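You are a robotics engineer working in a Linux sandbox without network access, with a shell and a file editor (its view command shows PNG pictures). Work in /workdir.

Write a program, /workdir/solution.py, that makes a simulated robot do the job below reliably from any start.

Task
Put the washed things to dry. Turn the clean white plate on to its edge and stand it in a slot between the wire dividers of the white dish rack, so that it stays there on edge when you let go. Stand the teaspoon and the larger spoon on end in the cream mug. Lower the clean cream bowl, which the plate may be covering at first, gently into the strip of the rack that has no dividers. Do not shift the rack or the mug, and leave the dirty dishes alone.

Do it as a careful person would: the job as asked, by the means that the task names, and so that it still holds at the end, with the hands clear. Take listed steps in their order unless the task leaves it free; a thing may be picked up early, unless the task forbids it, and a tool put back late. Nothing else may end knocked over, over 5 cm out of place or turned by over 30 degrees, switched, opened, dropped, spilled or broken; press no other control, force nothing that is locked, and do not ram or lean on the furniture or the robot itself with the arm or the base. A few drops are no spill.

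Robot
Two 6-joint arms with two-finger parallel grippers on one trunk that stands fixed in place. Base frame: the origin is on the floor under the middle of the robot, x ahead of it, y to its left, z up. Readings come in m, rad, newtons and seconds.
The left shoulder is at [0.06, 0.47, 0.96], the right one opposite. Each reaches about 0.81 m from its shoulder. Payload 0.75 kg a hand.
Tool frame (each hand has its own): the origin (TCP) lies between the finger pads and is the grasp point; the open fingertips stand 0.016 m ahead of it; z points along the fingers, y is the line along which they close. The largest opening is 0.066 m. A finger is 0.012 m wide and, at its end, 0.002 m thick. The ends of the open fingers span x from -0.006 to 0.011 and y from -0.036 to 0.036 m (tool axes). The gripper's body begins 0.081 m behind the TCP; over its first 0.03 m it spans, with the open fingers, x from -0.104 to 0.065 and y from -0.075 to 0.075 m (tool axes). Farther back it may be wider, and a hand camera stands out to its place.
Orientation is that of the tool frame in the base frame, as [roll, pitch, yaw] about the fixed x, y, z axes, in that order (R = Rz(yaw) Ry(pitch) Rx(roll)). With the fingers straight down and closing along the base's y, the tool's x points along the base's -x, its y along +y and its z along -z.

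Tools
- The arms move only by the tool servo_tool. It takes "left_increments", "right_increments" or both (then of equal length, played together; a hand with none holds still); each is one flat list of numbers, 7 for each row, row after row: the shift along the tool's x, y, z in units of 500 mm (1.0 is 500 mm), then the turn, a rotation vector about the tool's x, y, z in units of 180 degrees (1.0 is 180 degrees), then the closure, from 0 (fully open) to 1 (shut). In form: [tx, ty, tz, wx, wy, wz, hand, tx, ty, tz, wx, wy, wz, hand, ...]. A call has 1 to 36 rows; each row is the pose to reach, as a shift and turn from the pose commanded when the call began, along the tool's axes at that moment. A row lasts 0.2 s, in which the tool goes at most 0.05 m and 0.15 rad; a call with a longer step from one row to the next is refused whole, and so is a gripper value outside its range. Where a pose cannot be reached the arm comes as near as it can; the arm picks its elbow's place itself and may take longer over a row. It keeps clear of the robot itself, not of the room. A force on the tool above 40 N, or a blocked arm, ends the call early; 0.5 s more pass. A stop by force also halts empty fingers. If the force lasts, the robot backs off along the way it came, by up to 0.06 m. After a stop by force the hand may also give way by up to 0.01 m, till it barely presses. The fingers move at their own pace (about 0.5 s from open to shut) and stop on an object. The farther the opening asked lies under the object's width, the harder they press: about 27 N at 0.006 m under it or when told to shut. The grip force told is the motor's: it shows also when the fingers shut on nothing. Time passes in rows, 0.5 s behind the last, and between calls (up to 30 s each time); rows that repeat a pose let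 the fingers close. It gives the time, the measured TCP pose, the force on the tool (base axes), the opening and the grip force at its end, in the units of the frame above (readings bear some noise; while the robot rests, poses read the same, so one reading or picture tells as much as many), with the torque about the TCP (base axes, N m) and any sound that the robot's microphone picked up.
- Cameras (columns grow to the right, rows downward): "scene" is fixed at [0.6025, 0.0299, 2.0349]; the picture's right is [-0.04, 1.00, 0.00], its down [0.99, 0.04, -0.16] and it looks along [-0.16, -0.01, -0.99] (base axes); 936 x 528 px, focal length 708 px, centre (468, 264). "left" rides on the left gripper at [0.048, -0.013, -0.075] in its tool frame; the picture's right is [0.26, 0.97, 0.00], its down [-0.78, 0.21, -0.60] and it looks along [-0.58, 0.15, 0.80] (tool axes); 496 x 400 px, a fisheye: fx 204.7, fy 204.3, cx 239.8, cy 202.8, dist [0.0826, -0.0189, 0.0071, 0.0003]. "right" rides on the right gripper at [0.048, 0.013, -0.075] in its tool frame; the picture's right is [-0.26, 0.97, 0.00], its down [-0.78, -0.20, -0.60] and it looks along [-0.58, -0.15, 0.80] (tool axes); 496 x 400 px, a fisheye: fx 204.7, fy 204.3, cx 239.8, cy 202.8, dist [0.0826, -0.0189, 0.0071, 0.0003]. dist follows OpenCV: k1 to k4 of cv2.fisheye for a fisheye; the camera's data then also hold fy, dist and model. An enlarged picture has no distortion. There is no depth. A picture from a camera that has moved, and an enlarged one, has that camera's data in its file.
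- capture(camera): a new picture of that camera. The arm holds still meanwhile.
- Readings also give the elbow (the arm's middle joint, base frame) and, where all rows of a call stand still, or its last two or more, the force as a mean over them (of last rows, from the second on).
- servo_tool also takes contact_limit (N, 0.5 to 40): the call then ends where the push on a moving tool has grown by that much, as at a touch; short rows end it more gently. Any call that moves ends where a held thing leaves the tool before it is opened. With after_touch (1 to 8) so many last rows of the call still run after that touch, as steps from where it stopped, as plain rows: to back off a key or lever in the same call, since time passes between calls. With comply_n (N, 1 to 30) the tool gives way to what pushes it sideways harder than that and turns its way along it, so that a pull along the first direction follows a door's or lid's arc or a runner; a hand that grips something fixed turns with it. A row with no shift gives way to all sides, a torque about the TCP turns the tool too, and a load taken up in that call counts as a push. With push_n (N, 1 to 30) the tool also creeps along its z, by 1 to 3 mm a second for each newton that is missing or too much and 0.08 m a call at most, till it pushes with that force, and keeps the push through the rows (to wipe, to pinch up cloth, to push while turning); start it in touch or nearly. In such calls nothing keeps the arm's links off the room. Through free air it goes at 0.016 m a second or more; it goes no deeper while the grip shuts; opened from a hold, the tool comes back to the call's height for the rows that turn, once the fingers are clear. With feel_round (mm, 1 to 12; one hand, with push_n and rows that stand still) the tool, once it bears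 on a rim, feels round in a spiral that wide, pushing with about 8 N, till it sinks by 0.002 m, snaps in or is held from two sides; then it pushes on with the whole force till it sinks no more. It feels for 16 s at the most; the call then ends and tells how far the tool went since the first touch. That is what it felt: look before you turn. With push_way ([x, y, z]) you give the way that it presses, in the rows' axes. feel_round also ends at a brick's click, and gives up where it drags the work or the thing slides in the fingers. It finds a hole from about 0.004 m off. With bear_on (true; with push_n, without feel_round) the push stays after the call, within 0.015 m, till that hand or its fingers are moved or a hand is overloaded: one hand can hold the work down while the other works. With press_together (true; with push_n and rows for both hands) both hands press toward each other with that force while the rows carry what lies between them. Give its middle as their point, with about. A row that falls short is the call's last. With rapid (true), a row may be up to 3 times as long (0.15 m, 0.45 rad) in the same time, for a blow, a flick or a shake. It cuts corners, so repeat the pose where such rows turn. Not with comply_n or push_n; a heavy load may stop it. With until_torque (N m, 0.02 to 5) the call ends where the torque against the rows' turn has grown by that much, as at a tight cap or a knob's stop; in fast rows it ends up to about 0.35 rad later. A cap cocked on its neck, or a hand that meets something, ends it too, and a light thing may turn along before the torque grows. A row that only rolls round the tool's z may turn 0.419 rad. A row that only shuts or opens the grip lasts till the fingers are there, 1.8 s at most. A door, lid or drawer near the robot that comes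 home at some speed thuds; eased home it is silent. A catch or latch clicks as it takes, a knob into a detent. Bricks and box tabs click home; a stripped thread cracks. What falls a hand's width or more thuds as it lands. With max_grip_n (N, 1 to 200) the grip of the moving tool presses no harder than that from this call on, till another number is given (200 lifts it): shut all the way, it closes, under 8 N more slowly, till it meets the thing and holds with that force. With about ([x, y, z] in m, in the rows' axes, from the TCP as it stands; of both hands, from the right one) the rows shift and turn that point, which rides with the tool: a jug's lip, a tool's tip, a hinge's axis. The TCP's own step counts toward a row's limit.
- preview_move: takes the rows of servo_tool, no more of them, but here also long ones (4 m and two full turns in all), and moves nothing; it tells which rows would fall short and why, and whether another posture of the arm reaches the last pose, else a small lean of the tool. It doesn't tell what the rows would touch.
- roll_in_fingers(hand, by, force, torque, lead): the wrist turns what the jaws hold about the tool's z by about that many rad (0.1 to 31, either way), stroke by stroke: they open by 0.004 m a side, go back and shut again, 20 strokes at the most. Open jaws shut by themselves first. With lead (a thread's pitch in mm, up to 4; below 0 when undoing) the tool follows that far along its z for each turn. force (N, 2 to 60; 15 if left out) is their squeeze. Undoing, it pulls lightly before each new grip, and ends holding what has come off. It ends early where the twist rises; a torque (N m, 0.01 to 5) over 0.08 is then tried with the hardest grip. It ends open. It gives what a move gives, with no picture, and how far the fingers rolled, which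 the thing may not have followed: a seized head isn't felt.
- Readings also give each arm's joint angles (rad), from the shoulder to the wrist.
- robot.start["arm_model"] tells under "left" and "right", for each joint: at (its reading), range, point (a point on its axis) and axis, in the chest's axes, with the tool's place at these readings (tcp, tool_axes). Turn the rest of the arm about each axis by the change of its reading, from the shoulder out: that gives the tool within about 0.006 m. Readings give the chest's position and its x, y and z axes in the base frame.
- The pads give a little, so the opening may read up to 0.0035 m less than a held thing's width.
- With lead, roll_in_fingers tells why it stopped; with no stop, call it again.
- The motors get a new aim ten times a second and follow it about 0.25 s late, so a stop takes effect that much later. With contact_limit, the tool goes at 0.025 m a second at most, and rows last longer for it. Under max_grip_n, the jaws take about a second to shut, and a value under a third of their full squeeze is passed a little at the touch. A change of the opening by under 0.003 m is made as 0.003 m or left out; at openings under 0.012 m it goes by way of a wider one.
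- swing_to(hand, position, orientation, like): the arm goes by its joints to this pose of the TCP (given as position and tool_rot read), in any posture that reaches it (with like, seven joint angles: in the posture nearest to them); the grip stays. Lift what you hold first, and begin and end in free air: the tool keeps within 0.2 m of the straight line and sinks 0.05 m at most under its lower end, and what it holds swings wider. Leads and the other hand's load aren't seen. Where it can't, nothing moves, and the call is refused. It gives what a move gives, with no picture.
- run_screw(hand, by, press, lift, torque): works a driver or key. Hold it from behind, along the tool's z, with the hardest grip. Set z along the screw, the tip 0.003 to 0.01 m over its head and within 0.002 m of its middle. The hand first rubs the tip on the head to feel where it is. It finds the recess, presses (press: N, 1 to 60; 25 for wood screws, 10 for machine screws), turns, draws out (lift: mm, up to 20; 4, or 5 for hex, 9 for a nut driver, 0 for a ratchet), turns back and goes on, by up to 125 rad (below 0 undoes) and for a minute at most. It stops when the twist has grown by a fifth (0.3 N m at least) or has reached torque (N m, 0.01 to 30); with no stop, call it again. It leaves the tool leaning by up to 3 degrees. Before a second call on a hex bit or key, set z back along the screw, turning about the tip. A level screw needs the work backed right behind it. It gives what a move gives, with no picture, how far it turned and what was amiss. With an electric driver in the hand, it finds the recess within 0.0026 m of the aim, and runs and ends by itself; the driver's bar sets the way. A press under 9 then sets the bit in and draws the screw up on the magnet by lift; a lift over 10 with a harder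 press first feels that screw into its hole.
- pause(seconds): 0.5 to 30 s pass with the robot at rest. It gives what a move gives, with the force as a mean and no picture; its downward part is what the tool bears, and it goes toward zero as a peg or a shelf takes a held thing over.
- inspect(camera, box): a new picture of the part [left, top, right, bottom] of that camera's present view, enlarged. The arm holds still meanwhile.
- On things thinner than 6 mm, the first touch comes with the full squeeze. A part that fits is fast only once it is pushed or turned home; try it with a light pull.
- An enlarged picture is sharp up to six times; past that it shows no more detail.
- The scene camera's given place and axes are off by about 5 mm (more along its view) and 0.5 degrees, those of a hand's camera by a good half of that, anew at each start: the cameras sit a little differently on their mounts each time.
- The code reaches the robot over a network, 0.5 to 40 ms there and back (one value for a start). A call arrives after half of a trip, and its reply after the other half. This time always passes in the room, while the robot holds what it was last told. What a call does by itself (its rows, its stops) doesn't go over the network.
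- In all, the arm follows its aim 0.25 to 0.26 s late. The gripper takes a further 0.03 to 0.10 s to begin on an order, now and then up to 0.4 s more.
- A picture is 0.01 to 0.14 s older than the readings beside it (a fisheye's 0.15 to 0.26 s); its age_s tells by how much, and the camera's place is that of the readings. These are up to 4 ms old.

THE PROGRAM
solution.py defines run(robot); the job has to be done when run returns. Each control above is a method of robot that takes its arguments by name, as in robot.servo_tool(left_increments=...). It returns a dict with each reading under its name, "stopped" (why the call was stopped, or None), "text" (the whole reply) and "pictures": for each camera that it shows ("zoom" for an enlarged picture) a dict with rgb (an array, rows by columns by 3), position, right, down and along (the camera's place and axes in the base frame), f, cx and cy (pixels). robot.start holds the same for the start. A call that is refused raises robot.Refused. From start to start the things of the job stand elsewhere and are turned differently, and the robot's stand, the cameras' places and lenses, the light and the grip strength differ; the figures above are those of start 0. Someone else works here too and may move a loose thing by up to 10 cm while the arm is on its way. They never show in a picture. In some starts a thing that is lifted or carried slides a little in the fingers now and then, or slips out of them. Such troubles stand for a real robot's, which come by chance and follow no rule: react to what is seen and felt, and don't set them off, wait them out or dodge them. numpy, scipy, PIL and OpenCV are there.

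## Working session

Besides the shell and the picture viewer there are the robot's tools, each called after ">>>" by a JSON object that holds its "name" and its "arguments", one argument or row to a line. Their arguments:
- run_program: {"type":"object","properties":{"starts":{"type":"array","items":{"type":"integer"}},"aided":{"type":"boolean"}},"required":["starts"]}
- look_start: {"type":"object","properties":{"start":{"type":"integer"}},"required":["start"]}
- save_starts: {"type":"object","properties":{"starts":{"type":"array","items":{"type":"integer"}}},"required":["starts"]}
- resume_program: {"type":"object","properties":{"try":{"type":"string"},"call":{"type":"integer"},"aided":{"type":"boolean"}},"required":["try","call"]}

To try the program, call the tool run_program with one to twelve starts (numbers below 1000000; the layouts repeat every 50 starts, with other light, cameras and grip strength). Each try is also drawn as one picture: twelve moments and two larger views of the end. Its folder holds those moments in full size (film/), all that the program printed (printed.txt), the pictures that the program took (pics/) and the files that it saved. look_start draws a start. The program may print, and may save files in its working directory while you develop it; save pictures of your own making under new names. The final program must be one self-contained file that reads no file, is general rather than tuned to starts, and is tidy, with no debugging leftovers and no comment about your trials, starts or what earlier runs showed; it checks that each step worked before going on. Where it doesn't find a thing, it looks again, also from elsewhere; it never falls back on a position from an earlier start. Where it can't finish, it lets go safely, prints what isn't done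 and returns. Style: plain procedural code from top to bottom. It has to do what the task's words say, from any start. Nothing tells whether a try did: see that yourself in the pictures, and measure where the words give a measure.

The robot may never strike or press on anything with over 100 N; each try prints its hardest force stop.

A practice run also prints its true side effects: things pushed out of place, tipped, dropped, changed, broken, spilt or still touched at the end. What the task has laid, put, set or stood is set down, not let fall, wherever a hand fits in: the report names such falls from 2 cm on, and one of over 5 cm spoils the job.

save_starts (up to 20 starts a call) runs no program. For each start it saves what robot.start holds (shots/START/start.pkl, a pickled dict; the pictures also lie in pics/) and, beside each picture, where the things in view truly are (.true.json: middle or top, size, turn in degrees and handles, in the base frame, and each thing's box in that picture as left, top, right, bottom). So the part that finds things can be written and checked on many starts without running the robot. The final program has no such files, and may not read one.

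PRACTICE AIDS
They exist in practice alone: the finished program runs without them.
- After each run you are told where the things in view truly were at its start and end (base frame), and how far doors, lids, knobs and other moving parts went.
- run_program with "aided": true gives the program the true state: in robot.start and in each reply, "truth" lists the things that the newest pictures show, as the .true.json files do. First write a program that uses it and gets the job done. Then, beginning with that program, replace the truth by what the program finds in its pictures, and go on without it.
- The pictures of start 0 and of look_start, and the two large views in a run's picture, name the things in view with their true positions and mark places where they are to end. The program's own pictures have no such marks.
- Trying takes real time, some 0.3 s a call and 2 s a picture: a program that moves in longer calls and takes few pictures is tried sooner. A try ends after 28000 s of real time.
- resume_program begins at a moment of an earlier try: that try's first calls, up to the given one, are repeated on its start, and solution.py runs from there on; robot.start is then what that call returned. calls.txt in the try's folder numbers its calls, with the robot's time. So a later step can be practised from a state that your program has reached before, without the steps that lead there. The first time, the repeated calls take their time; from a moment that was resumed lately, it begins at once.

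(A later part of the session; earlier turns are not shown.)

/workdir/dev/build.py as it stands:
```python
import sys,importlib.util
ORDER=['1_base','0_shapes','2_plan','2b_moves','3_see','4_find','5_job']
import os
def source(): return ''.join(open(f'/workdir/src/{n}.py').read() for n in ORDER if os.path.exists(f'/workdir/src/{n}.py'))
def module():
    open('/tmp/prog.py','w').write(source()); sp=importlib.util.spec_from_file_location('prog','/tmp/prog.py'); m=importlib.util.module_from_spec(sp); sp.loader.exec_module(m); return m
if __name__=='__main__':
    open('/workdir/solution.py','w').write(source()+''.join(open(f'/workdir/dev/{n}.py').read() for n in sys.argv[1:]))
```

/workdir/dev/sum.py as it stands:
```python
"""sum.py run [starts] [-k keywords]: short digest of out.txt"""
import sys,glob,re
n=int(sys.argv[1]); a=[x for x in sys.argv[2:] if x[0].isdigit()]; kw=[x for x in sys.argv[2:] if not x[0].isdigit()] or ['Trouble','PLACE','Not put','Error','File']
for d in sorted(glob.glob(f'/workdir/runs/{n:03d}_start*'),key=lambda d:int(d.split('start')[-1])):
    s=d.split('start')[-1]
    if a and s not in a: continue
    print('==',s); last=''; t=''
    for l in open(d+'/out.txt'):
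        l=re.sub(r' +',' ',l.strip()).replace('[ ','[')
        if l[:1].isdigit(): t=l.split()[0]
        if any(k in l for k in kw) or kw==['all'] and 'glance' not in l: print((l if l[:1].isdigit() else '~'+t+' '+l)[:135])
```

```bash
cd /workdir
python3 dev/sum.py 35 102 all | cut -c1-130 | head -40; python3 dev/sum.py 34 68 all | tail -16 | cut -c1-130
```

```text
== 102
7 rack 0.78 [0.399 0.007 0.9 ] [0. 0.]
24 rack 0.80 [0.399 0.007 0.9 ] [0. 0.]
35 NOT IN PLACE bowl 0.21 err [-38 -231 10] true [0.399, 0.282, 0.934] 0
54 recognise bowl 3 best 0.79 other 0.25 [0.397 0.288 0.966] tilt 0 err [-2 -3 -2]
54 choose 0.006 [3.43 0.23 -0.07 0. -0.62 2.61 1.43 0. 0. 0. ]
58 sight bowl 0.63 True [-2. -1. 0.] 0deg err [-3 -4 -2]
62 sight bowl 0.57 True [-2. -0. -3.] 0deg err [-5 -4 -5]
73 short pick [0. 0. -0.] w 0.0355
85 choose 0.005 [3. 1.43 0. 0. 0. ]
105 grip bowl 0.57 [-1. 2. 6.] [6. 3. -1.] hand [-2. 4. -1.] err [1 2 -5]
105 choose 0.007 [1.83 1.46 0. 0. 0. ]
151 short put [-2. 2. 5.] w 0.0031
167 rack 0.75 [0.399 0.007 0.9 ] [0. 0.]
179 IN PLACE bowl 0.60 err [1 4 -2] true [0.322, -0.059, 0.958] 0
~179 placed ['plate', 'bowl']
~179 cpu 46 calls 183
407 choose 0.002 [0.4 -0.44 1.31 0. 0. ]
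444 short put [-2. 1. 0.] w 0.002
467 IN PLACE spoon 0.46 err [-7 5 2] true [0.533, -0.487, 0.983] 55
487 recognise bowl 3 best 0.66 other 0.25 [0.463 0.323 0.969] tilt 0 err [11 -4 1]
487 choose 0.005 [0.9 0.27 0. 0. -0.26 2.68 -2.3 0. 0. 0. ]
490 sight bowl 0.56 True [-1. 3. -10.] 0deg err [10 0 -9]
494 sight bowl 0.45 True [2. 4. 1.] 0deg err [12 3 -9]
503 short pick [-0. 0. 0.] w 0.036
514 choose 0.005 [2.7 3.98 0. 0. 0. ]
532 grip bowl 0.50 [1. 2. -11.] [8. -0. 1.] hand [4. 3. -5.] err [-5 8 -10]
532 choose 0.010 [2.35 -2.39 0. 0. 0. ]
580 short put [-0. 2. 7.] w 0.0112
598 rack 0.69 [0.377 -0.065 0.898] [3.4 -2.9]
610 IN PLACE bowl 0.57 err [0 8 -5] true [0.319, -0.128, 0.966] 23
~610 All four things are put to dry.
~610 cpu 121 calls 615
```

```bash
cd /workdir; python3 dev/insert.py 34 bowl 2>&1 | cut -c1-150 | awk '/^==|^68|start/{p=1} p' | head -70; python3 dev/show.py 34 68 605,609 -raw
```

```text
68 514 true [ 89 169 272] 11 21.0 bel [115 152 271] 12 67 F [ -4   7 -12]
68 515 true [-78 -13 161] 18 -41.0 bel [-65 -21 164] 12 -84 F [ 1 -3  3]
68 525 true [-44 -25 176] 18 -41.0 bel [-39 -35 171] 14 -79 F [-10  23 -16]
68 532 true [-45 -31 170] 17 -42.0 bel [-39 -32 162] 15 -51 F [  7 -15   6]
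68 533 true [-51 -36 160] 17 -43.0 bel [-46 -36 153] 14 -53 F [ 12 -29   9]
68 534 true [-60 -40 179] 16 -44.0 bel [-53 -40 172] 13 -68 F [ 10 -22   6]
68 535 true [-63 -44 179] 17 -45.0 bel [-56 -45 172] 12 -75 F [ 12 -27   8]
68 536 true [-68 -46 179] 17 -45.0 bel [-62 -48 171] 12 -79 F [ 10 -28   8]
68 537 true [-73 -51 181] 17 -46.0 bel [-66 -51 174] 12 -88 F [ 10 -27   7]
68 538 true [-73 -52 180] 17 -46.0 bel [-66 -53 172] 12 -90 F [  9 -26   7]
68 539 true [-73 -52 176] 17 -46.0 bel [-67 -53 168] 12 -89 F [ 12 -26   6]
68 540 true [-75 -53 171] 17 -47.0 bel [-69 -53 164] 12 89 F [ 10 -25   6]
68 541 true [-74 -53 171] 17 -46.0 bel [-69 -53 163] 12 88 F [  9 -24   7]
68 542 true [-73 -53 166] 17 -46.0 bel [-68 -53 159] 12 89 F [  9 -23   6]
68 543 true [-72 -52 165] 17 -46.0 bel [-67 -52 158] 12 90 F [  6 -21   5]
68 544 true [-72 -52 165] 17 -46.0 bel [-66 -52 157] 12 89 F [  5 -17   5]
68 545 true [-72 -53 164] 17 -46.0 bel [-67 -53 156] 12 88 F [  6 -15   5]
68 546 true [-72 -53 162] 17 -46.0 bel [-67 -53 155] 12 88 F [  4 -12   4]
68 547 true [-72 -53 162] 17 -46.0 bel [-67 -52 154] 12 89 F [  2 -10   4]
68 548 true [-72 -52 158] 17 -46.0 bel [-67 -52 150] 12 89 F [  4 -10   5]
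68 549 true [-70 -51 156] 17 -46.0 bel [-66 -51 149] 12 -89 F [ -7  19 -12]
68 550 true [-71 -52 155] 17 -46.0 bel [-66 -51 148] 12 -89 F [-2  6  0]
68 551 true [-73 -55 153] 17 -46.0 bel [-69 -54 146] 12 87 F [ 3 -3  4]
68 552 true [-71 -55 147] 17 -46.0 bel [-67 -54 140] 12 -89 F [ 0  4 -1]
68 553 true [-71 -54 140] 17 -46.0 bel [-68 -53 132] 12 -88 F [ 4 -7  3]
68 554 true [-70 -56 138] 17 -46.0 bel [-68 -54 130] 12 90 F [ 3 -8  4]
68 555 true [-71 -55 129] 17 -46.0 bel [-69 -53 121] 12 -89 F [  4 -11   4]
68 556 true [-71 -56 128] 17 -46.0 bel [-69 -54 121] 12 -90 F [ 4 -9  4]
68 557 true [-69 -55 123] 17 -46.0 bel [-67 -53 116] 12 89 F [  2 -10   3]
68 558 true [-68 -55 122] 17 -46.0 bel [-67 -53 115] 12 89 F [ 2 -6  4]
68 559 true [-68 -54 118] 17 -46.0 bel [-66 -52 111] 12 89 F [ 4 -6  3]
68 560 true [-69 -55 118] 17 -46.0 bel [-67 -53 111] 12 89 F [-1  4  0]
68 561 true [-70 -56 116] 17 -46.0 bel [-69 -54 108] 12 89 F [0 0 3]
68 562 true [-70 -56 112] 17 -46.0 bel [-70 -54 104] 12 89 F [-2  2  0]
68 563 true [-70 -56 107] 16 -46.0 bel [-70 -52 100] 11 -90 F [ 0 -3  5]
68 564 true [-71 -56 104] 16 -46.0 bel [-71 -53  96] 11 -89 F [ 1 -2  4]
68 565 true [-74 -57 100] 14 -46.0 bel [-74 -53  93] 9 90 F [-2  2  0]
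68 566 true [-77 -57  97] 13 -46.0 bel [-77 -53  90] 8 89 F [-2  3  1]
68 567 true [-77 -56  88] 11 -46.0 bel [-78 -51  81] 6 -85 F [-4  9 -3]
68 568 true [-78 -58  84] 8 -45.0 bel [-79 -53  77] 2 90 F [-11  21  -8]
68 569 true [-78 -59  85] 8 -45.0 bel [-80 -54  77] 1 58 F [-8 14 -5]
68 570 true [-78 -60  84] 8 -44.0 bel [-81 -55  76] 1 -39 F [-6 10 -2]
68 571 true [-77 -62  83] 10 -44.0 bel [-81 -56  74] 1 -41 F [-2  2  4]
68 572 true [-77 -62  81] 11 -43.0 bel [-81 -57  72] 1 -48 F [ 0 -3  6]
68 573 true [-75 -62  77] 14 -43.0 bel [-82 -56  67] 1 -42 F [-2  0  3]
68 574 true [-75 -61  75] 16 -43.0 bel [-81 -56  64] 1 -35 F [ 0 -5  5]
68 575 true [-73 -62  72] 18 -43.0 bel [-81 -56  61] 1 -32 F [ 0 -4  6]
68 576 true [-71 -62  68] 22 -43.0 bel [-82 -55  55] 1 -57 F [-2  2  2]
68 577 true [-70 -62  67] 23 -43.0 bel [-82 -56  54] 1 -54 F [ 1 -4  6]
68 578 true [-70 -62  66] 23 -43.0 bel [-82 -56  53] 1 -55 F [ 0 -2  8]
68 579 true [-70 -61  66] 23 -43.0 bel [-81 -55  51] 1 -79 F [-7 16 -1]
100 540 true [ -5 133 286] 12 41.0 bel [-13 124 280] 14 65 F [ 1 -1 -7]
100 541 true [-60 -12 169] 16 7.0 bel [-68 -19 168] 11 -84 F [-13  16 -11]
100 550 true [-97 -15 168] 16 6.0 bel [-102  -16  168] 10 -82 F [ 13 -20   4]
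100 557 true [-95 -13 169] 15 6.0 bel [-93 -11 165] 14 -56 F [ 0 -2 -8]
100 558 true [-91 -16 173] 15 7.0 bel [-89 -15 169] 14 -62 F [ 1 -3 -6]
100 559 true [-89 -17 175] 14 6.0 bel [-87 -16 171] 14 -66 F [-1  0 -6]
100 560 true [-86 -18 177] 14 6.0 bel [-84 -16 172] 13 -69 F [-5  5 -8]
100 561 true [-82 -19 179] 14 7.0 bel [-80 -17 175] 13 -73 F [-8 10 -8]
100 562 true [-79 -22 182] 13 7.0 bel [-77 -21 178] 12 -80 F [-2  2  1]
100 563 true [-76 -23 176] 13 6.0 bel [-74 -21 173] 12 -83 F [ 1 -2  3]
100 564 true [-72 -23 171] 12 6.0 bel [-70 -21 167] 12 -82 F [-6  6 -5]
100 565 true [-68 -26 167] 12 6.0 bel [-65 -24 163] 12 -89 F [ 3 -6  4]
100 566 true [-69 -26 158] 12 7.0 bel [-66 -24 154] 12 -88 F [ 6 -9  3]
100 567 true [-70 -26 149] 12 6.0 bel [-67 -24 145] 11 -89 F [  8 -13   3]
100 568 true [-68 -25 138] 12 6.0 bel [-66 -23 134] 12 -87 F [ 14 -16   1]
100 569 true [-70 -25 132] 12 6.0 bel [-68 -23 128] 12 -88 F [ 14 -19   1]
100 570 true [-71 -25 129] 12 7.0 bel [-69 -23 126] 12 89 F [ 14 -18   1]
100 571 true [-71 -25 128] 13 6.0 bel [-69 -23 124] 12 88 F [ 10 -14  -1]
100 572 true [-71 -24 127] 12 7.0 bel [-69 -21 123] 12 89 F [-1  2 -9]
```

View /workdir/view/a.png

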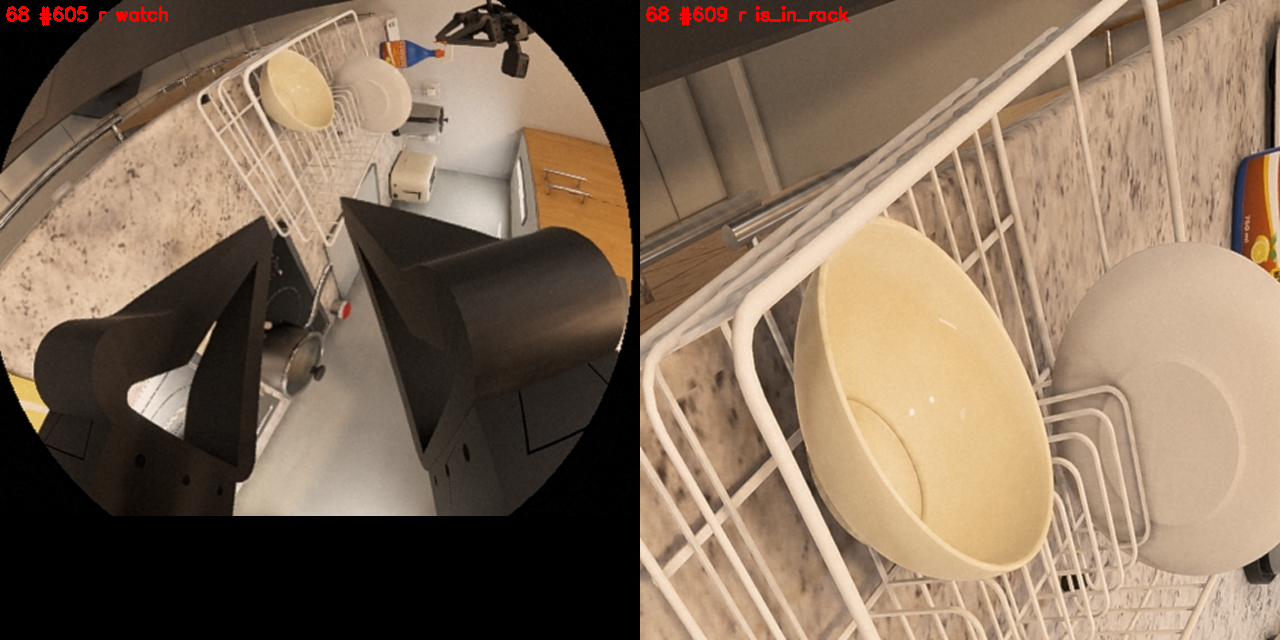

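```bash
cd /workdir; python3 dev/build.py diag
```

```text
(no output)
```

>>> {"name": "run_program", "arguments": {
  "starts": [106,107,108,109,110,112,113,114,116,117],
  "aided": true
}}

```text
start 106: the program ran to its end; ended at 990 s after 635 calls; force stops 0; side effects: none; picture: runs/036_start106/film.png
truly, at the start (base frame, m): side plate middle [0.51, 0.38, 0.972], turned -90.0 degrees; dish rack top [0.395, -0.035, 0.924], turned 91.0 degrees; teaspoon middle [0.375, -0.436, 0.907], turned 174.0 degrees; drying mug top [0.523, -0.375, 0.907], turned -80.0 degrees; spoon middle [0.359, -0.345, 0.909], turned -180.0 degrees; cereal bowl middle [0.51, 0.38, 0.934], turned -90.0 degrees; mug middle [0.526, -0.393, 0.947], turned -80.0 degrees; dish rack middle [0.442, 0.006, 0.963], turned 91.0 degrees; dishwasher program dial middle [0.313, -0.413, 0.782], turned to 0.0 degrees (shut 0.0, open 240.0); dish cloth middle [0.44, -0.747, 0.904], its own corners [[0.303, -0.63, 0.903], [0.317, -0.881, 0.904], [0.576, -0.867, 0.905], [0.559, -0.611, 0.903]], 100% lying open
truly, at the end (base frame, m): side plate middle [0.407, -0.031, 1.023], turned 1.0 degrees; dish rack top [0.396, -0.034, 0.924], turned 91.0 degrees; teaspoon middle [0.529, -0.355, 0.97], turned -107.0 degrees; drying mug top [0.523, -0.375, 0.907], turned -80.0 degrees; spoon middle [0.446, -0.31, 0.909], turned 162.0 degrees; cereal bowl middle [0.519, 0.127, 0.958], turned -109.0 degrees; dish rack top [0.527, 0.007, 0.924], turned 91.0 degrees; spray bottle trigger middle [0.414, 0.661, 1.125], turned to -0.0 degrees (shut 0.0, open 20.0); mug middle [0.526, -0.393, 0.947], turned -80.0 degrees; spray bottle middle [0.45, 0.655, 1.035], turned -10.0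 degrees; front ring knob middle [0.663, -0.359, 0.913], turned to 0.0 degrees (shut 0.0, open 270.0)
truly, parts that move: dishwasher program dial turns from 0 (shut) to 240 (open) degrees: 0 at the start, 0 to 0 on the way, 0 at the end; spray bottle trigger turns from 0 (shut) to 20 (open) degrees: -0 at the start, -0 to -0 on the way, -0 at the end; back ring knob turns from 0 (shut) to 270 (open) degrees: 0 at the start, 0 to 0 on the way, 0 at the end; front ring knob turns from 0 (shut) to 270 (open) degrees: 0 at the start, 0 to 0 on the way, 0 at the end; kitchen scale tare button slides from 0 (shut) to 2 (open) mm: -0 at the start, -0 to -0 on the way, -0 at the end; top drawer slides from 0 (shut) to 475 (open) mm: 0 at the start, 0 to 0 on the way, 0 at the end; kettle switch turns from 0 (shut) to 14 (open) degrees: 0 at the start, 0 to 0 on the way, 0 at the end; second drawer slides from 0 (shut) to 475 (open) mm: 0 at the start, 0 to 0 on the way, 0 at the end

start 107: the program ran to its end; ended at 656 s after 491 calls; force stops 0; side effects: none; picture: runs/036_start107/film.png
truly, at the start (base frame, m): side plate middle [0.46, 0.43, 0.972], turned -90.0 degrees; dish rack top [0.448, 0.09, 0.924], turned -90.0 degrees; teaspoon middle [0.37, -0.27, 0.907], turned -180.0 degrees; drying mug top [0.468, -0.39, 0.907], turned 170.0 degrees; spoon middle [0.309, -0.295, 0.909], turned -180.0 degrees; dish rack top [0.317, 0.05, 0.924], turned -90.0 degrees; mug middle [0.45, -0.387, 0.947], turned 170.0 degrees; dish rack middle [0.4, 0.05, 0.963], turned -90.0 degrees; dish cloth middle [0.39, -0.697, 0.904], its own corners [[0.253, -0.58, 0.903], [0.267, -0.831, 0.904], [0.526, -0.817, 0.905], [0.509, -0.561, 0.903]],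 100% lying open; front ring knob middle [0.613, -0.309, 0.913], turned to 0.0 degrees (shut 0.0, open 270.0)
truly, at the end (base frame, m): side plate middle [0.442, 0.164, 1.02], turned -7.0 degrees; dish rack top [0.448, 0.087, 0.924], turned -90.0 degrees; teaspoon middle [0.469, -0.369, 0.971], turned -107.0 degrees; drying mug top [0.468, -0.39, 0.907], turned 170.0 degrees; spoon middle [0.494, -0.401, 0.985], turned 178.0 degrees; cereal bowl middle [0.324, -0.072, 0.958], turned -152.0 degrees; dish rack top [0.317, 0.048, 0.924], turned -90.0 degrees; mug middle [0.45, -0.387, 0.947], turned 170.0 degrees; spray bottle middle [0.4, 0.705, 1.035], turned -10.0 degrees; front ring knob middle [0.613, -0.309, 0.913], turned to 0.0 degrees (shut 0.0, open 270.0); dishwasher program dial middle [0.263, -0.363, 0.782], turned to 0.0 degrees (shut 0.0, open 240.0)
truly, parts that move: front ring knob turns from 0 (shut) to 270 (open) degrees: 0 at the start, 0 to 0 on the way, 0 at the end; dishwasher program dial turns from 0 (shut) to 240 (open) degrees: 0 at the start, 0 to 0 on the way, 0 at the end; spray bottle trigger turns from 0 (shut) to 20 (open) degrees: -0 at the start, -0 to -0 on the way, -0 at the end; back ring knob turns from 0 (shut) to 270 (open) degrees: 0 at the start, 0 to 0 on the way, 0 at the end; kitchen scale tare button slides from 0 (shut) to 2 (open) mm: -0 at the start, -0 to -0 on the way, -0 at the end; top drawer slides from 0 (shut) to 475 (open) mm: 0 at the start, 0 to 0 on the way, 0 at the end; second drawer slides from 0 (shut) to 475 (open) mm: 0 at the start, 0 to 0 on the way, 0 at the end; kettle switch turns from 0 (shut) to 14 (open) degrees: 0 at the start, 0 to 0 on the way, 0 at the end

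start 108: the program ran to its end; ended at 713 s after 564 calls; force stops 0; side effects: none; picture: runs/036_start108/film.png
truly, at the start (base frame, m): side plate middle [0.51, 0.38, 0.972], turned -90.0 degrees; dish rack top [0.498, 0.04, 0.924], turned -90.0 degrees; teaspoon middle [0.42, -0.32, 0.907], turned -180.0 degrees; drying mug top [0.55, -0.299, 0.907], turned -77.0 degrees; spoon middle [0.359, -0.345, 0.909], turned -180.0 degrees; cereal bowl middle [0.51, 0.38, 0.934], turned -90.0 degrees; dish rack top [0.367, 0.0, 0.924], turned -90.0 degrees; spray bottle trigger middle [0.414, 0.661, 1.125], turned to -0.0 degrees (shut 0.0, open 20.0); spray bottle middle [0.45, 0.655, 1.035], turned -10.0 degrees; mug middle [0.554, -0.316, 0.947], turned -77.0 degrees; dishwasher program dial middle [0.313, -0.413, 0.782], turned to 0.0 degrees (shut 0.0, open 240.0); kitchen scale tare button middle [0.349, 0.765, 0.919], slid to -0.0 (shut 0.0, open 0.002); dish cloth middle [0.44, -0.747, 0.904], its own corners [[0.303, -0.63, 0.903], [0.317, -0.881, 0.904], [0.576, -0.867, 0.905], [0.559, -0.611, 0.903]], 100% lying open; kitchen scale middle [0.435, 0.82, 0.909], turned -90.0 degrees
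truly, at the end (base frame, m): side plate middle [0.5, 0.146, 1.02], turned -7.0 degrees; dish rack top [0.498, 0.039, 0.924], turned -90.0 degrees; teaspoon middle [0.559, -0.274, 0.973], turned -94.0 degrees; drying mug top [0.55, -0.299, 0.907], turned -77.0 degrees; spoon middle [0.578, -0.301, 0.983], turned -174.0 degrees; cereal bowl middle [0.373, -0.031, 0.958], turned 164.0 degrees; dish rack top [0.367, -0.001, 0.924], turned -90.0 degrees; spray bottle trigger middle [0.414, 0.661, 1.125], turned to -0.0 degrees (shut 0.0, open 20.0); spray bottle middle [0.45, 0.655, 1.035], turned -10.0 degrees; mug middle [0.554, -0.316, 0.947], turned -77.0 degrees; front ring knob middle [0.663, -0.359, 0.913], turned to 0.0 degrees (shut 0.0, open 270.0)
truly, parts that move: spray bottle trigger turns from 0 (shut) to 20 (open) degrees: -0 at the start, -0 to -0 on the way, -0 at the end; dishwasher program dial turns from 0 (shut) to 240 (open) degrees: 0 at the start, 0 to 0 on the way, 0 at the end; kitchen scale tare button slides from 0 (shut) to 2 (open) mm: -0 at the start, -0 to -0 on the way, -0 at the end; back ring knob turns from 0 (shut) to 270 (open) degrees: 0 at the start, 0 to 0 on the way, 0 at the end; front ring knob turns from 0 (shut) to 270 (open) degrees: 0 at the start, 0 to 0 on the way, 0 at the end; top drawer slides from 0 (shut) to 475 (open) mm: 0 at the start, 0 to 0 on the way, 0 at the end; kettle switch turns from 0 (shut) to 14 (open) degrees: 0 at the start, 0 to 0 on the way, 0 at the end; second drawer slides from 0 (shut) to 475 (open) mm: 0 at the start, 0 to 0 on the way, 0 at the end

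start 109: the program ran to its end; ended at 1026 s after 663 calls; force stops 0; side effects: none; picture: runs/036_start109/film.png
truly, at the start (base frame, m): side plate middle [0.56, 0.38, 0.972], turned -90.0 degrees; dish rack top [0.548, 0.04, 0.924], turned -90.0 degrees; teaspoon middle [0.578, -0.284, 0.907], turned -138.0 degrees; spoon middle [0.409, -0.345, 0.909], turned -180.0 degrees; cereal bowl middle [0.56, 0.38, 0.934], turned -90.0 degrees; dish rack top [0.417, 0.0, 0.924], turned -90.0 degrees; spray bottle trigger middle [0.464, 0.661, 1.125], turned to -0.0 degrees (shut 0.0, open 20.0); spray bottle middle [0.5, 0.655, 1.035], turned -10.0 degrees; dishwasher program dial middle [0.363, -0.413, 0.782], turned to 0.0 degrees (shut 0.0, open 240.0); mug middle [0.611, -0.408, 0.947], turned -95.0 degrees; kitchen scale tare button middle [0.399, 0.765, 0.919], slid to -0.0 (shut 0.0, open 0.002); dish cloth middle [0.49, -0.747, 0.904], its own corners [[0.353, -0.63, 0.903], [0.367, -0.881, 0.904], [0.626, -0.867, 0.905], [0.609, -0.611, 0.903]], 100% lying open
truly, at the end (base frame, m): side plate middle [0.541, 0.147, 1.021], turned -11.0 degrees; dish rack top [0.548, 0.04, 0.924], turned -90.0 degrees; teaspoon middle [0.665, -0.209, 0.914], turned -141.0 degrees; drying mug top [0.613, -0.39, 0.907], turned -95.0 degrees; spoon middle [0.638, -0.382, 0.983], turned -167.0 degrees; cereal bowl middle [0.423, -0.027, 0.958], turned -144.0 degrees; dish rack top [0.417, 0.0, 0.924], turned -90.0 degrees; spray bottle middle [0.5, 0.655, 1.035], turned -10.0 degrees; mug middle [0.611, -0.408, 0.947], turned -95.0 degrees; front ring knob middle [0.713, -0.359, 0.913], turned to 0.0 degrees (shut 0.0, open 270.0); dishwasher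 program dial middle [0.363, -0.413, 0.782], turned to 0.0 degrees (shut 0.0, open 240.0)
truly, parts that move: spray bottle trigger turns from 0 (shut) to 20 (open) degrees: -0 at the start, -0 to -0 on the way, -0 at the end; dishwasher program dial turns from 0 (shut) to 240 (open) degrees: 0 at the start, 0 to 0 on the way, 0 at the end; kitchen scale tare button slides from 0 (shut) to 2 (open) mm: -0 at the start, -0 to -0 on the way, -0 at the end; front ring knob turns from 0 (shut) to 270 (open) degrees: 0 at the start, 0 to 0 on the way, 0 at the end; top drawer slides from 0 (shut) to 475 (open) mm: 0 at the start, 0 to 0 on the way, 0 at the end; kettle switch turns from 0 (shut) to 14 (open) degrees: 0 at the start, 0 to 0 on the way, 0 at the end; second drawer slides from 0 (shut) to 475 (open) mm: 0 at the start, 0 to 0 on the way, 0 at the end; cooker hood light button slides from 0 (shut) to 2 (open) mm: -0 at the start, -0 to -0 on the way, -0 at the end

start 110: the program ran to its end; ended at 681 s after 504 calls; force stops 0; side effects: none; picture: runs/036_start110/film.png
truly, at the start (base frame, m): side plate middle [0.51, 0.38, 0.972], turned -90.0 degrees; dish rack top [0.498, 0.04, 0.924], turned -90.0 degrees; teaspoon middle [0.361, -0.405, 0.907], turned -179.0 degrees; drying mug top [0.552, -0.355, 0.907], turned 131.0 degrees; spoon middle [0.359, -0.345, 0.909], turned -180.0 degrees; dish rack top [0.367, 0.0, 0.924], turned -90.0 degrees; spray bottle trigger middle [0.414, 0.661, 1.125], turned to -0.0 degrees (shut 0.0, open 20.0); spray bottle middle [0.45, 0.655, 1.035], turned -10.0 degrees; mug middle [0.54, -0.342, 0.947], turned 131.0 degrees; kitchen scale tare button middle [0.349, 0.765, 0.919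], slid to -0.0 (shut 0.0, open 0.002); dishwasher program dial middle [0.313, -0.413, 0.782], turned to 0.0 degrees (shut 0.0, open 240.0); dish cloth middle [0.44, -0.747, 0.904], its own corners [[0.303, -0.63, 0.903], [0.317, -0.881, 0.904], [0.576, -0.867, 0.905], [0.559, -0.611, 0.903]], 100% lying open; kitchen scale middle [0.435, 0.82, 0.909], turned -90.0 degrees
truly, at the end (base frame, m): side plate middle [0.492, 0.147, 1.02], turned -8.0 degrees; dish rack top [0.498, 0.039, 0.924], turned -90.0 degrees; teaspoon middle [0.559, -0.334, 0.971], turned -117.0 degrees; drying mug top [0.552, -0.355, 0.907], turned 131.0 degrees; spoon middle [0.572, -0.337, 0.983], turned -140.0 degrees; cereal bowl middle [0.373, -0.027, 0.958], turned 180.0 degrees; dish rack top [0.367, -0.001, 0.924], turned -90.0 degrees; spray bottle middle [0.45, 0.655, 1.035], turned -10.0 degrees; mug middle [0.54, -0.341, 0.947], turned 131.0 degrees; front ring knob middle [0.663, -0.359, 0.913], turned to 0.0 degrees (shut 0.0, open 270.0); dishwasher program dial middle [0.313, -0.413, 0.782], turned to 0.0 degrees (shut 0.0, open 240.0)
truly, parts that move: spray bottle trigger turns from 0 (shut) to 20 (open) degrees: -0 at the start, -0 to -0 on the way, -0 at the end; kitchen scale tare button slides from 0 (shut) to 2 (open) mm: -0 at the start, -0 to -0 on the way, -0 at the end; dishwasher program dial turns from 0 (shut) to 240 (open) degrees: 0 at the start, 0 to 0 on the way, 0 at the end; back ring knob turns from 0 (shut) to 270 (open) degrees: 0 at the start, 0 to 0 on the way, 0 at the end; front ring knob turns from 0 (shut) to 270 (open) degrees: 0 at the start, 0 to 0 on the way, 0 at the end; top drawer slides from 0 (shut) to 475 (open) mm: 0 at the start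, 0 to 0 on the way, 0 at the end; kettle switch turns from 0 (shut) to 14 (open) degrees: 0 at the start, 0 to 0 on the way, 0 at the end; second drawer slides from 0 (shut) to 475 (open) mm: 0 at the start, 0 to 0 on the way, 0 at the end

start 112: the program ran to its end; ended at 629 s after 476 calls; force stops 0; side effects: none; picture: runs/036_start112/film.png
truly, at the start (base frame, m): side plate middle [0.51, 0.33, 0.972], turned -90.0 degrees; dish rack top [0.498, -0.01, 0.924], turned -90.0 degrees; teaspoon middle [0.362, -0.458, 0.907], turned -4.0 degrees; spoon middle [0.359, -0.395, 0.909], turned -180.0 degrees; dish rack top [0.367, -0.05, 0.924], turned -90.0 degrees; spray bottle trigger middle [0.414, 0.611, 1.125], turned to -0.0 degrees (shut 0.0, open 20.0); spray bottle middle [0.45, 0.605, 1.035], turned -10.0 degrees; mug middle [0.523, -0.399, 0.947], turned -75.0 degrees; kitchen scale tare button middle [0.349, 0.715, 0.919], slid to -0.0 (shut 0.0, open 0.002); dishwasher program dial middle [0.313, -0.463, 0.782], turned to 0.0 degrees (shut 0.0, open 240.0); kitchen scale middle [0.435, 0.77, 0.909], turned -90.0 degrees; dish cloth middle [0.44, -0.797, 0.904], its own corners [[0.303, -0.68, 0.903], [0.317, -0.931, 0.904], [0.576, -0.917, 0.905], [0.559, -0.661, 0.903]], 100% lying open; front ring knob middle [0.663, -0.409, 0.913], turned to 0.0 degrees (shut 0.0, open 270.0)
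truly, at the end (base frame, m): side plate middle [0.505, 0.091, 1.02], turned -8.0 degrees; dish rack top [0.498, -0.016, 0.924], turned -90.0 degrees; teaspoon middle [0.519, -0.359, 0.971], turned -110.0 degrees; drying mug top [0.518, -0.382, 0.907], turned -75.0 degrees; spoon middle [0.5, -0.361, 0.984], turned -61.0 degrees; cereal bowl middle [0.374, -0.052, 0.958], turned 180.0 degrees; dish rack top [0.366, -0.055, 0.924], turned -90.0 degrees; spray bottle trigger middle [0.414, 0.611, 1.125], turned to -0.0 degrees (shut 0.0, open 20.0); mug middle [0.523, -0.399, 0.947], turned -75.0 degrees; spray bottle middle [0.45, 0.605, 1.035], turned -10.0 degrees; front ring knob middle [0.663, -0.409, 0.913], turned to 0.0 degrees (shut 0.0, open 270.0); dishwasher program dial middle [0.313, -0.463, 0.782], turned to 0.0 degrees (shut 0.0, open 240.0)
truly, parts that move: spray bottle trigger turns from 0 (shut) to 20 (open) degrees: -0 at the start, -0 to -0 on the way, -0 at the end; kitchen scale tare button slides from 0 (shut) to 2 (open) mm: -0 at the start, -0 to -0 on the way, -0 at the end; dishwasher program dial turns from 0 (shut) to 240 (open) degrees: 0 at the start, 0 to 0 on the way, 0 at the end; front ring knob turns from 0 (shut) to 270 (open) degrees: 0 at the start, 0 to 0 on the way, 0 at the end; cooker hood light button slides from 0 (shut) to 2 (open) mm: -0 at the start, -0 to -0 on the way, -0 at the end; top drawer slides from 0 (shut) to 475 (open) mm: 0 at the start, 0 to 0 on the way, 0 at the end; second drawer slides from 0 (shut) to 475 (open) mm: 0 at the start, 0 to 0 on the way, 0 at the end; kettle switch turns from 0 (shut) to 14 (open) degrees: 0 at the start, 0 to 0 on the way, 0 at the end

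start 113: the program ran to its end; ended at 663 s after 507 calls; force stops 0; side effects: none; picture: runs/036_start113/film.png
truly, at the start (base frame, m): side plate middle [0.51, 0.33, 0.972], turned -90.0 degrees; dish rack top [0.498, -0.01, 0.924], turned -90.0 degrees; teaspoon middle [0.444, -0.492, 0.907], turned 10.0 degrees; drying mug top [0.549, -0.384, 0.907], turned 81.0 degrees; spoon middle [0.359, -0.395, 0.909], turned -180.0 degrees; dish rack top [0.367, -0.05, 0.924], turned -90.0 degrees; spray bottle middle [0.45, 0.605, 1.035], turned -10.0 degrees; mug middle [0.552, -0.366, 0.947], turned 81.0 degrees; kitchen scale tare button middle [0.349, 0.715, 0.919], slid to -0.0 (shut 0.0, open 0.002); dishwasher program dial middle [0.313, -0.463, 0.782], turned to 0.0 degrees (shut 0.0, open 240.0); kitchen scale middle [0.435, 0.77, 0.909], turned -90.0 degrees; dish cloth middle [0.44, -0.797, 0.904], its own corners [[0.303, -0.68, 0.903], [0.317, -0.931, 0.904], [0.576, -0.917, 0.905], [0.559, -0.661, 0.903]], 100% lying open; front ring knob middle [0.663, -0.409, 0.913], turned to 0.0 degrees (shut 0.0, open 270.0)
truly, at the end (base frame, m): side plate middle [0.505, 0.095, 1.02], turned -8.0 degrees; dish rack top [0.498, -0.012, 0.924], turned -90.0 degrees; teaspoon middle [0.549, -0.361, 0.972], turned -107.0 degrees; drying mug top [0.549, -0.384, 0.907], turned 81.0 degrees; spoon middle [0.573, -0.369, 0.984], turned -133.0 degrees; cereal bowl middle [0.373, -0.08, 0.958], turned 177.0 degrees; dish rack top [0.367, -0.052, 0.924], turned -90.0 degrees; spray bottle middle [0.45, 0.605, 1.035], turned -10.0 degrees; mug middle [0.552, -0.366, 0.947], turned 81.0 degrees; front ring knob middle [0.663, -0.409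, 0.913], turned to 0.0 degrees (shut 0.0, open 270.0); dishwasher program dial middle [0.313, -0.463, 0.782], turned to 0.0 degrees (shut 0.0, open 240.0)
truly, parts that move: kitchen scale tare button slides from 0 (shut) to 2 (open) mm: -0 at the start, -0 to -0 on the way, -0 at the end; dishwasher program dial turns from 0 (shut) to 240 (open) degrees: 0 at the start, 0 to 0 on the way, 0 at the end; front ring knob turns from 0 (shut) to 270 (open) degrees: 0 at the start, 0 to 0 on the way, 0 at the end; spray bottle trigger turns from 0 (shut) to 20 (open) degrees: -0 at the start, -0 to -0 on the way, -0 at the end; back ring knob turns from 0 (shut) to 270 (open) degrees: 0 at the start, 0 to 0 on the way, 0 at the end; top drawer slides from 0 (shut) to 475 (open) mm: 0 at the start, 0 to 0 on the way, 0 at the end; second drawer slides from 0 (shut) to 475 (open) mm: 0 at the start, 0 to 0 on the way, 0 at the end; kettle switch turns from 0 (shut) to 14 (open) degrees: 0 at the start, 0 to 0 on the way, 0 at the end

start 114: the program ran to its end; ended at 871 s after 633 calls; force stops 0; side effects: none; picture: runs/036_start114/film.png
truly, at the start (base frame, m): side plate middle [0.46, 0.43, 0.972], turned -90.0 degrees; dish rack top [0.458, 0.12, 0.924], turned -93.0 degrees; teaspoon middle [0.37, -0.27, 0.907], turned -180.0 degrees; drying mug top [0.501, -0.28, 0.907], turned -90.0 degrees; spoon middle [0.309, -0.295, 0.909], turned -180.0 degrees; cereal bowl middle [0.46, 0.43, 0.934], turned -90.0 degrees; dish rack top [0.325, 0.088, 0.924], turned -93.0 degrees; dish rack middle [0.408, 0.083, 0.963], turned -93.0 degrees; mug middle [0.501, -0.298, 0.947], turned -90.0 degrees; dish cloth middle [0.39, -0.697,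 0.904], its own corners [[0.253, -0.58, 0.903], [0.267, -0.831, 0.904], [0.526, -0.817, 0.905], [0.509, -0.561, 0.903]], 100% lying open; dishwasher program dial middle [0.263, -0.363, 0.782], turned to 0.0 degrees (shut 0.0, open 240.0); dishwasher power button middle [0.272, -0.305, 0.776], slid to -0.0 (shut 0.0, open 0.002); dishwasher start button middle [0.272, -0.641, 0.776], slid to -0.0 (shut 0.0, open 0.002); front ring knob middle [0.613, -0.309, 0.913], turned to 0.0 degrees (shut 0.0, open 270.0)
truly, at the end (base frame, m): side plate middle [0.47, 0.193, 1.02], turned -7.0 degrees; dish rack top [0.458, 0.116, 0.924], turned -94.0 degrees; teaspoon middle [0.482, -0.261, 0.974], turned -67.0 degrees; drying mug top [0.501, -0.28, 0.907], turned -90.0 degrees; spoon middle [0.509, -0.254, 0.984], turned -92.0 degrees; cereal bowl middle [0.323, -0.037, 0.958], turned -140.0 degrees; dish rack top [0.325, 0.084, 0.924], turned -94.0 degrees; spray bottle trigger middle [0.364, 0.711, 1.125], turned to -0.0 degrees (shut 0.0, open 20.0); spray bottle middle [0.4, 0.705, 1.035], turned -10.0 degrees; mug middle [0.501, -0.298, 0.947], turned -90.0 degrees; front ring knob middle [0.613, -0.309, 0.913], turned to 0.0 degrees (shut 0.0, open 270.0); back ring knob middle [0.613, -0.189, 0.913], turned to 0.0 degrees (shut 0.0, open 270.0); dishwasher program dial middle [0.263, -0.363, 0.782], turned to 0.0 degrees (shut 0.0, open 240.0)
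truly, parts that move: dishwasher program dial turns from 0 (shut) to 240 (open) degrees: 0 at the start, 0 to 0 on the way, 0 at the end; dishwasher power button slides from 0 (shut) to 2 (open) mm: -0 at the start, -0 to -0 on the way, -0 at the end; dishwasher start button slides from 0 (shut) to 2 (open) mm: -0 at the start, -0 to -0 on the way, -0 at the end; front ring knob turns from 0 (shut) to 270 (open) degrees: 0 at the start, 0 to 0 on the way, 0 at the end; spray bottle trigger turns from 0 (shut) to 20 (open) degrees: -0 at the start, -0 to -0 on the way, -0 at the end; kitchen scale tare button slides from 0 (shut) to 2 (open) mm: -0 at the start, -0 to -0 on the way, -0 at the end; back ring knob turns from 0 (shut) to 270 (open) degrees: 0 at the start, 0 to 0 on the way, 0 at the end; top drawer slides from 0 (shut) to 475 (open) mm: 0 at the start, 0 to 0 on the way, 0 at the end

start 116: the program ran to its end; ended at 643 s after 484 calls; force stops 0; side effects: none; picture: runs/036_start116/film.png
truly, at the start (base frame, m): side plate middle [0.46, 0.33, 0.972], turned -90.0 degrees; dish rack top [0.44, -0.021, 0.924], turned -89.0 degrees; teaspoon middle [0.359, -0.5, 0.907], turned 102.0 degrees; spoon middle [0.309, -0.395, 0.909], turned -180.0 degrees; cereal bowl middle [0.46, 0.33, 0.934], turned -90.0 degrees; dish rack top [0.31, -0.064, 0.924], turned -89.0 degrees; spray bottle trigger middle [0.364, 0.611, 1.125], turned to -0.0 degrees (shut 0.0, open 20.0); spray bottle middle [0.4, 0.605, 1.035], turned -10.0 degrees; mug middle [0.485, -0.403, 0.947], turned -12.0 degrees; kitchen scale tare button middle [0.299, 0.715, 0.919], slid to -0.0 (shut 0.0, open 0.002); dishwasher program dial middle [0.263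, -0.463, 0.782], turned to 0.0 degrees (shut 0.0, open 240.0); dishwasher power button middle [0.272, -0.405, 0.776], slid to -0.0 (shut 0.0, open 0.002); kitchen scale middle [0.385, 0.77, 0.909], turned -90.0 degrees; front ring knob middle [0.613, -0.409, 0.913], turned to 0.0 degrees (shut 0.0, open 270.0); kettle switch middle [0.596, 0.668, 0.938], turned to 0.0 degrees (shut 0.0, open 14.0); dish cloth middle [0.39, -0.797, 0.904], its own corners [[0.253, -0.68, 0.903], [0.267, -0.931, 0.904], [0.526, -0.917, 0.905], [0.509, -0.661, 0.903]], 100% lying open
truly, at the end (base frame, m): side plate middle [0.444, 0.085, 1.02], turned -7.0 degrees; dish rack top [0.44, -0.023, 0.924], turned -89.0 degrees; teaspoon middle [0.476, -0.377, 0.972], turned -115.0 degrees; drying mug top [0.467, -0.399, 0.907], turned -12.0 degrees; spoon middle [0.454, -0.374, 0.984], turned -77.0 degrees; cereal bowl middle [0.315, -0.068, 0.96], turned 179.0 degrees; dish rack top [0.309, -0.066, 0.924], turned -89.0 degrees; spray bottle trigger middle [0.364, 0.611, 1.125], turned to -0.0 degrees (shut 0.0, open 20.0); mug middle [0.484, -0.403, 0.947], turned -12.0 degrees; spray bottle middle [0.4, 0.605, 1.035], turned -10.0 degrees; front ring knob middle [0.613, -0.409, 0.913], turned to 0.0 degrees (shut 0.0, open 270.0)
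truly, parts that move: spray bottle trigger turns from 0 (shut) to 20 (open) degrees: -0 at the start, -0 to -0 on the way, -0 at the end; kitchen scale tare button slides from 0 (shut) to 2 (open) mm: -0 at the start, -0 to -0 on the way, -0 at the end; dishwasher program dial turns from 0 (shut) to 240 (open) degrees: 0 at the start, 0 to 0 on the way, 0 at the end; dishwasher power button slides from 0 (shut) to 2 (open) mm: -0 at the start, -0 to -0 on the way, -0 at the end; front ring knob turns from 0 (shut) to 270 (open) degrees: 0 at the start, 0 to 0 on the way, 0 at the end; kettle switch turns from 0 (shut) to 14 (open) degrees: 0 at the start, 0 to 0 on the way, 0 at the end; back ring knob turns from 0 (shut) to 270 (open) degrees: 0 at the start, 0 to 0 on the way, 0 at the end; top drawer slides from 0 (shut) to 475 (open) mm: 0 at the start, 0 to 0 on the way, 0 at the end

start 117: the program ran to its end; ended at 811 s after 607 calls; force stops 0; side effects: none; picture: runs/036_start117/film.png
truly, at the start (base frame, m): side plate middle [0.46, 0.38, 0.972], turned -90.0 degrees; dish rack top [0.447, 0.032, 0.924], turned -90.0 degrees; teaspoon middle [0.37, -0.32, 0.907], turned -180.0 degrees; spoon middle [0.309, -0.345, 0.909], turned -180.0 degrees; cereal bowl middle [0.46, 0.38, 0.934], turned -90.0 degrees; dish rack top [0.316, -0.008, 0.924], turned -90.0 degrees; spray bottle trigger middle [0.364, 0.661, 1.125], turned to -0.0 degrees (shut 0.0, open 20.0); spray bottle middle [0.4, 0.655, 1.035], turned -10.0 degrees; mug middle [0.48, -0.318, 0.947], turned -90.0 degrees; kitchen scale tare button middle [0.299, 0.765, 0.919], slid to -0.0 (shut 0.0, open 0.002); dishwasher program dial middle [0.263, -0.413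, 0.782], turned to 0.0 degrees (shut 0.0, open 240.0); dish cloth middle [0.39, -0.747, 0.904], its own corners [[0.253, -0.63, 0.903], [0.267, -0.881, 0.904], [0.526, -0.867, 0.905], [0.509, -0.611, 0.903]], 100% lying open; dishwasher power button middle [0.272, -0.355, 0.776], slid to -0.0 (shut 0.0, open 0.002); front ring knob middle [0.613, -0.359, 0.913], turned to 0.0 degrees (shut 0.0, open 270.0); kitchen scale middle [0.385, 0.82, 0.909], turned -90.0 degrees; kettle switch middle [0.596, 0.718, 0.938], turned to 0.0 degrees (shut 0.0, open 14.0)
truly, at the end (base frame, m): side plate middle [0.455, 0.1, 1.02], turned -9.0 degrees; dish rack top [0.447, 0.023, 0.924], turned -91.0 degrees; teaspoon middle [0.483, -0.276, 0.972], turned -98.0 degrees; drying mug top [0.48, -0.3, 0.907], turned -90.0 degrees; spoon middle [0.466, -0.276, 0.983], turned -71.0 degrees; cereal bowl middle [0.32, -0.073, 0.958], turned 174.0 degrees; dish rack top [0.315, -0.015, 0.924], turned -91.0 degrees; spray bottle trigger middle [0.364, 0.661, 1.125], turned to -0.0 degrees (shut 0.0, open 20.0); mug middle [0.48, -0.318, 0.947], turned -90.0 degrees; spray bottle middle [0.4, 0.655, 1.035], turned -10.0 degrees; front ring knob middle [0.613, -0.359, 0.913], turned to 0.0 degrees (shut 0.0, open 270.0); dishwasher program dial middle [0.263, -0.413, 0.782], turned to 0.0 degrees (shut 0.0, open 240.0); dish cloth middle [0.39, -0.747, 0.904], its own corners [[0.253, -0.63, 0.903], [0.267, -0.881, 0.904], [0.526, -0.867, 0.905], [0.509, -0.611, 0.903]], 100% lying open
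truly, parts that move: spray bottle trigger turns from 0 (shut) to 20 (open) degrees: -0 at the start, -0 to -0 on the way, -0 at the end; kitchen scale tare button slides from 0 (shut) to 2 (open) mm: -0 at the start, -0 to -0 on the way, -0 at the end; dishwasher program dial turns from 0 (shut) to 240 (open) degrees: 0 at the start, 0 to 0 on the way, 0 at the end; dishwasher power button slides from 0 (shut) to 2 (open) mm: -0 at the start, -0 to -0 on the way, -0 at the end; front ring knob turns from 0 (shut) to 270 (open) degrees: 0 at the start, 0 to 0 on the way, 0 at the end; kettle switch turns from 0 (shut) to 14 (open) degrees: 0 at the start, 0 to 0 on the way, 0 at the end; back ring knob turns from 0 (shut) to 270 (open) degrees: 0 at the start, 0 to 0 on the way, 0 at the end; top drawer slides from 0 (shut) to 475 (open) mm: 0 at the start, 0 to 0 on the way, 0 at the end
```

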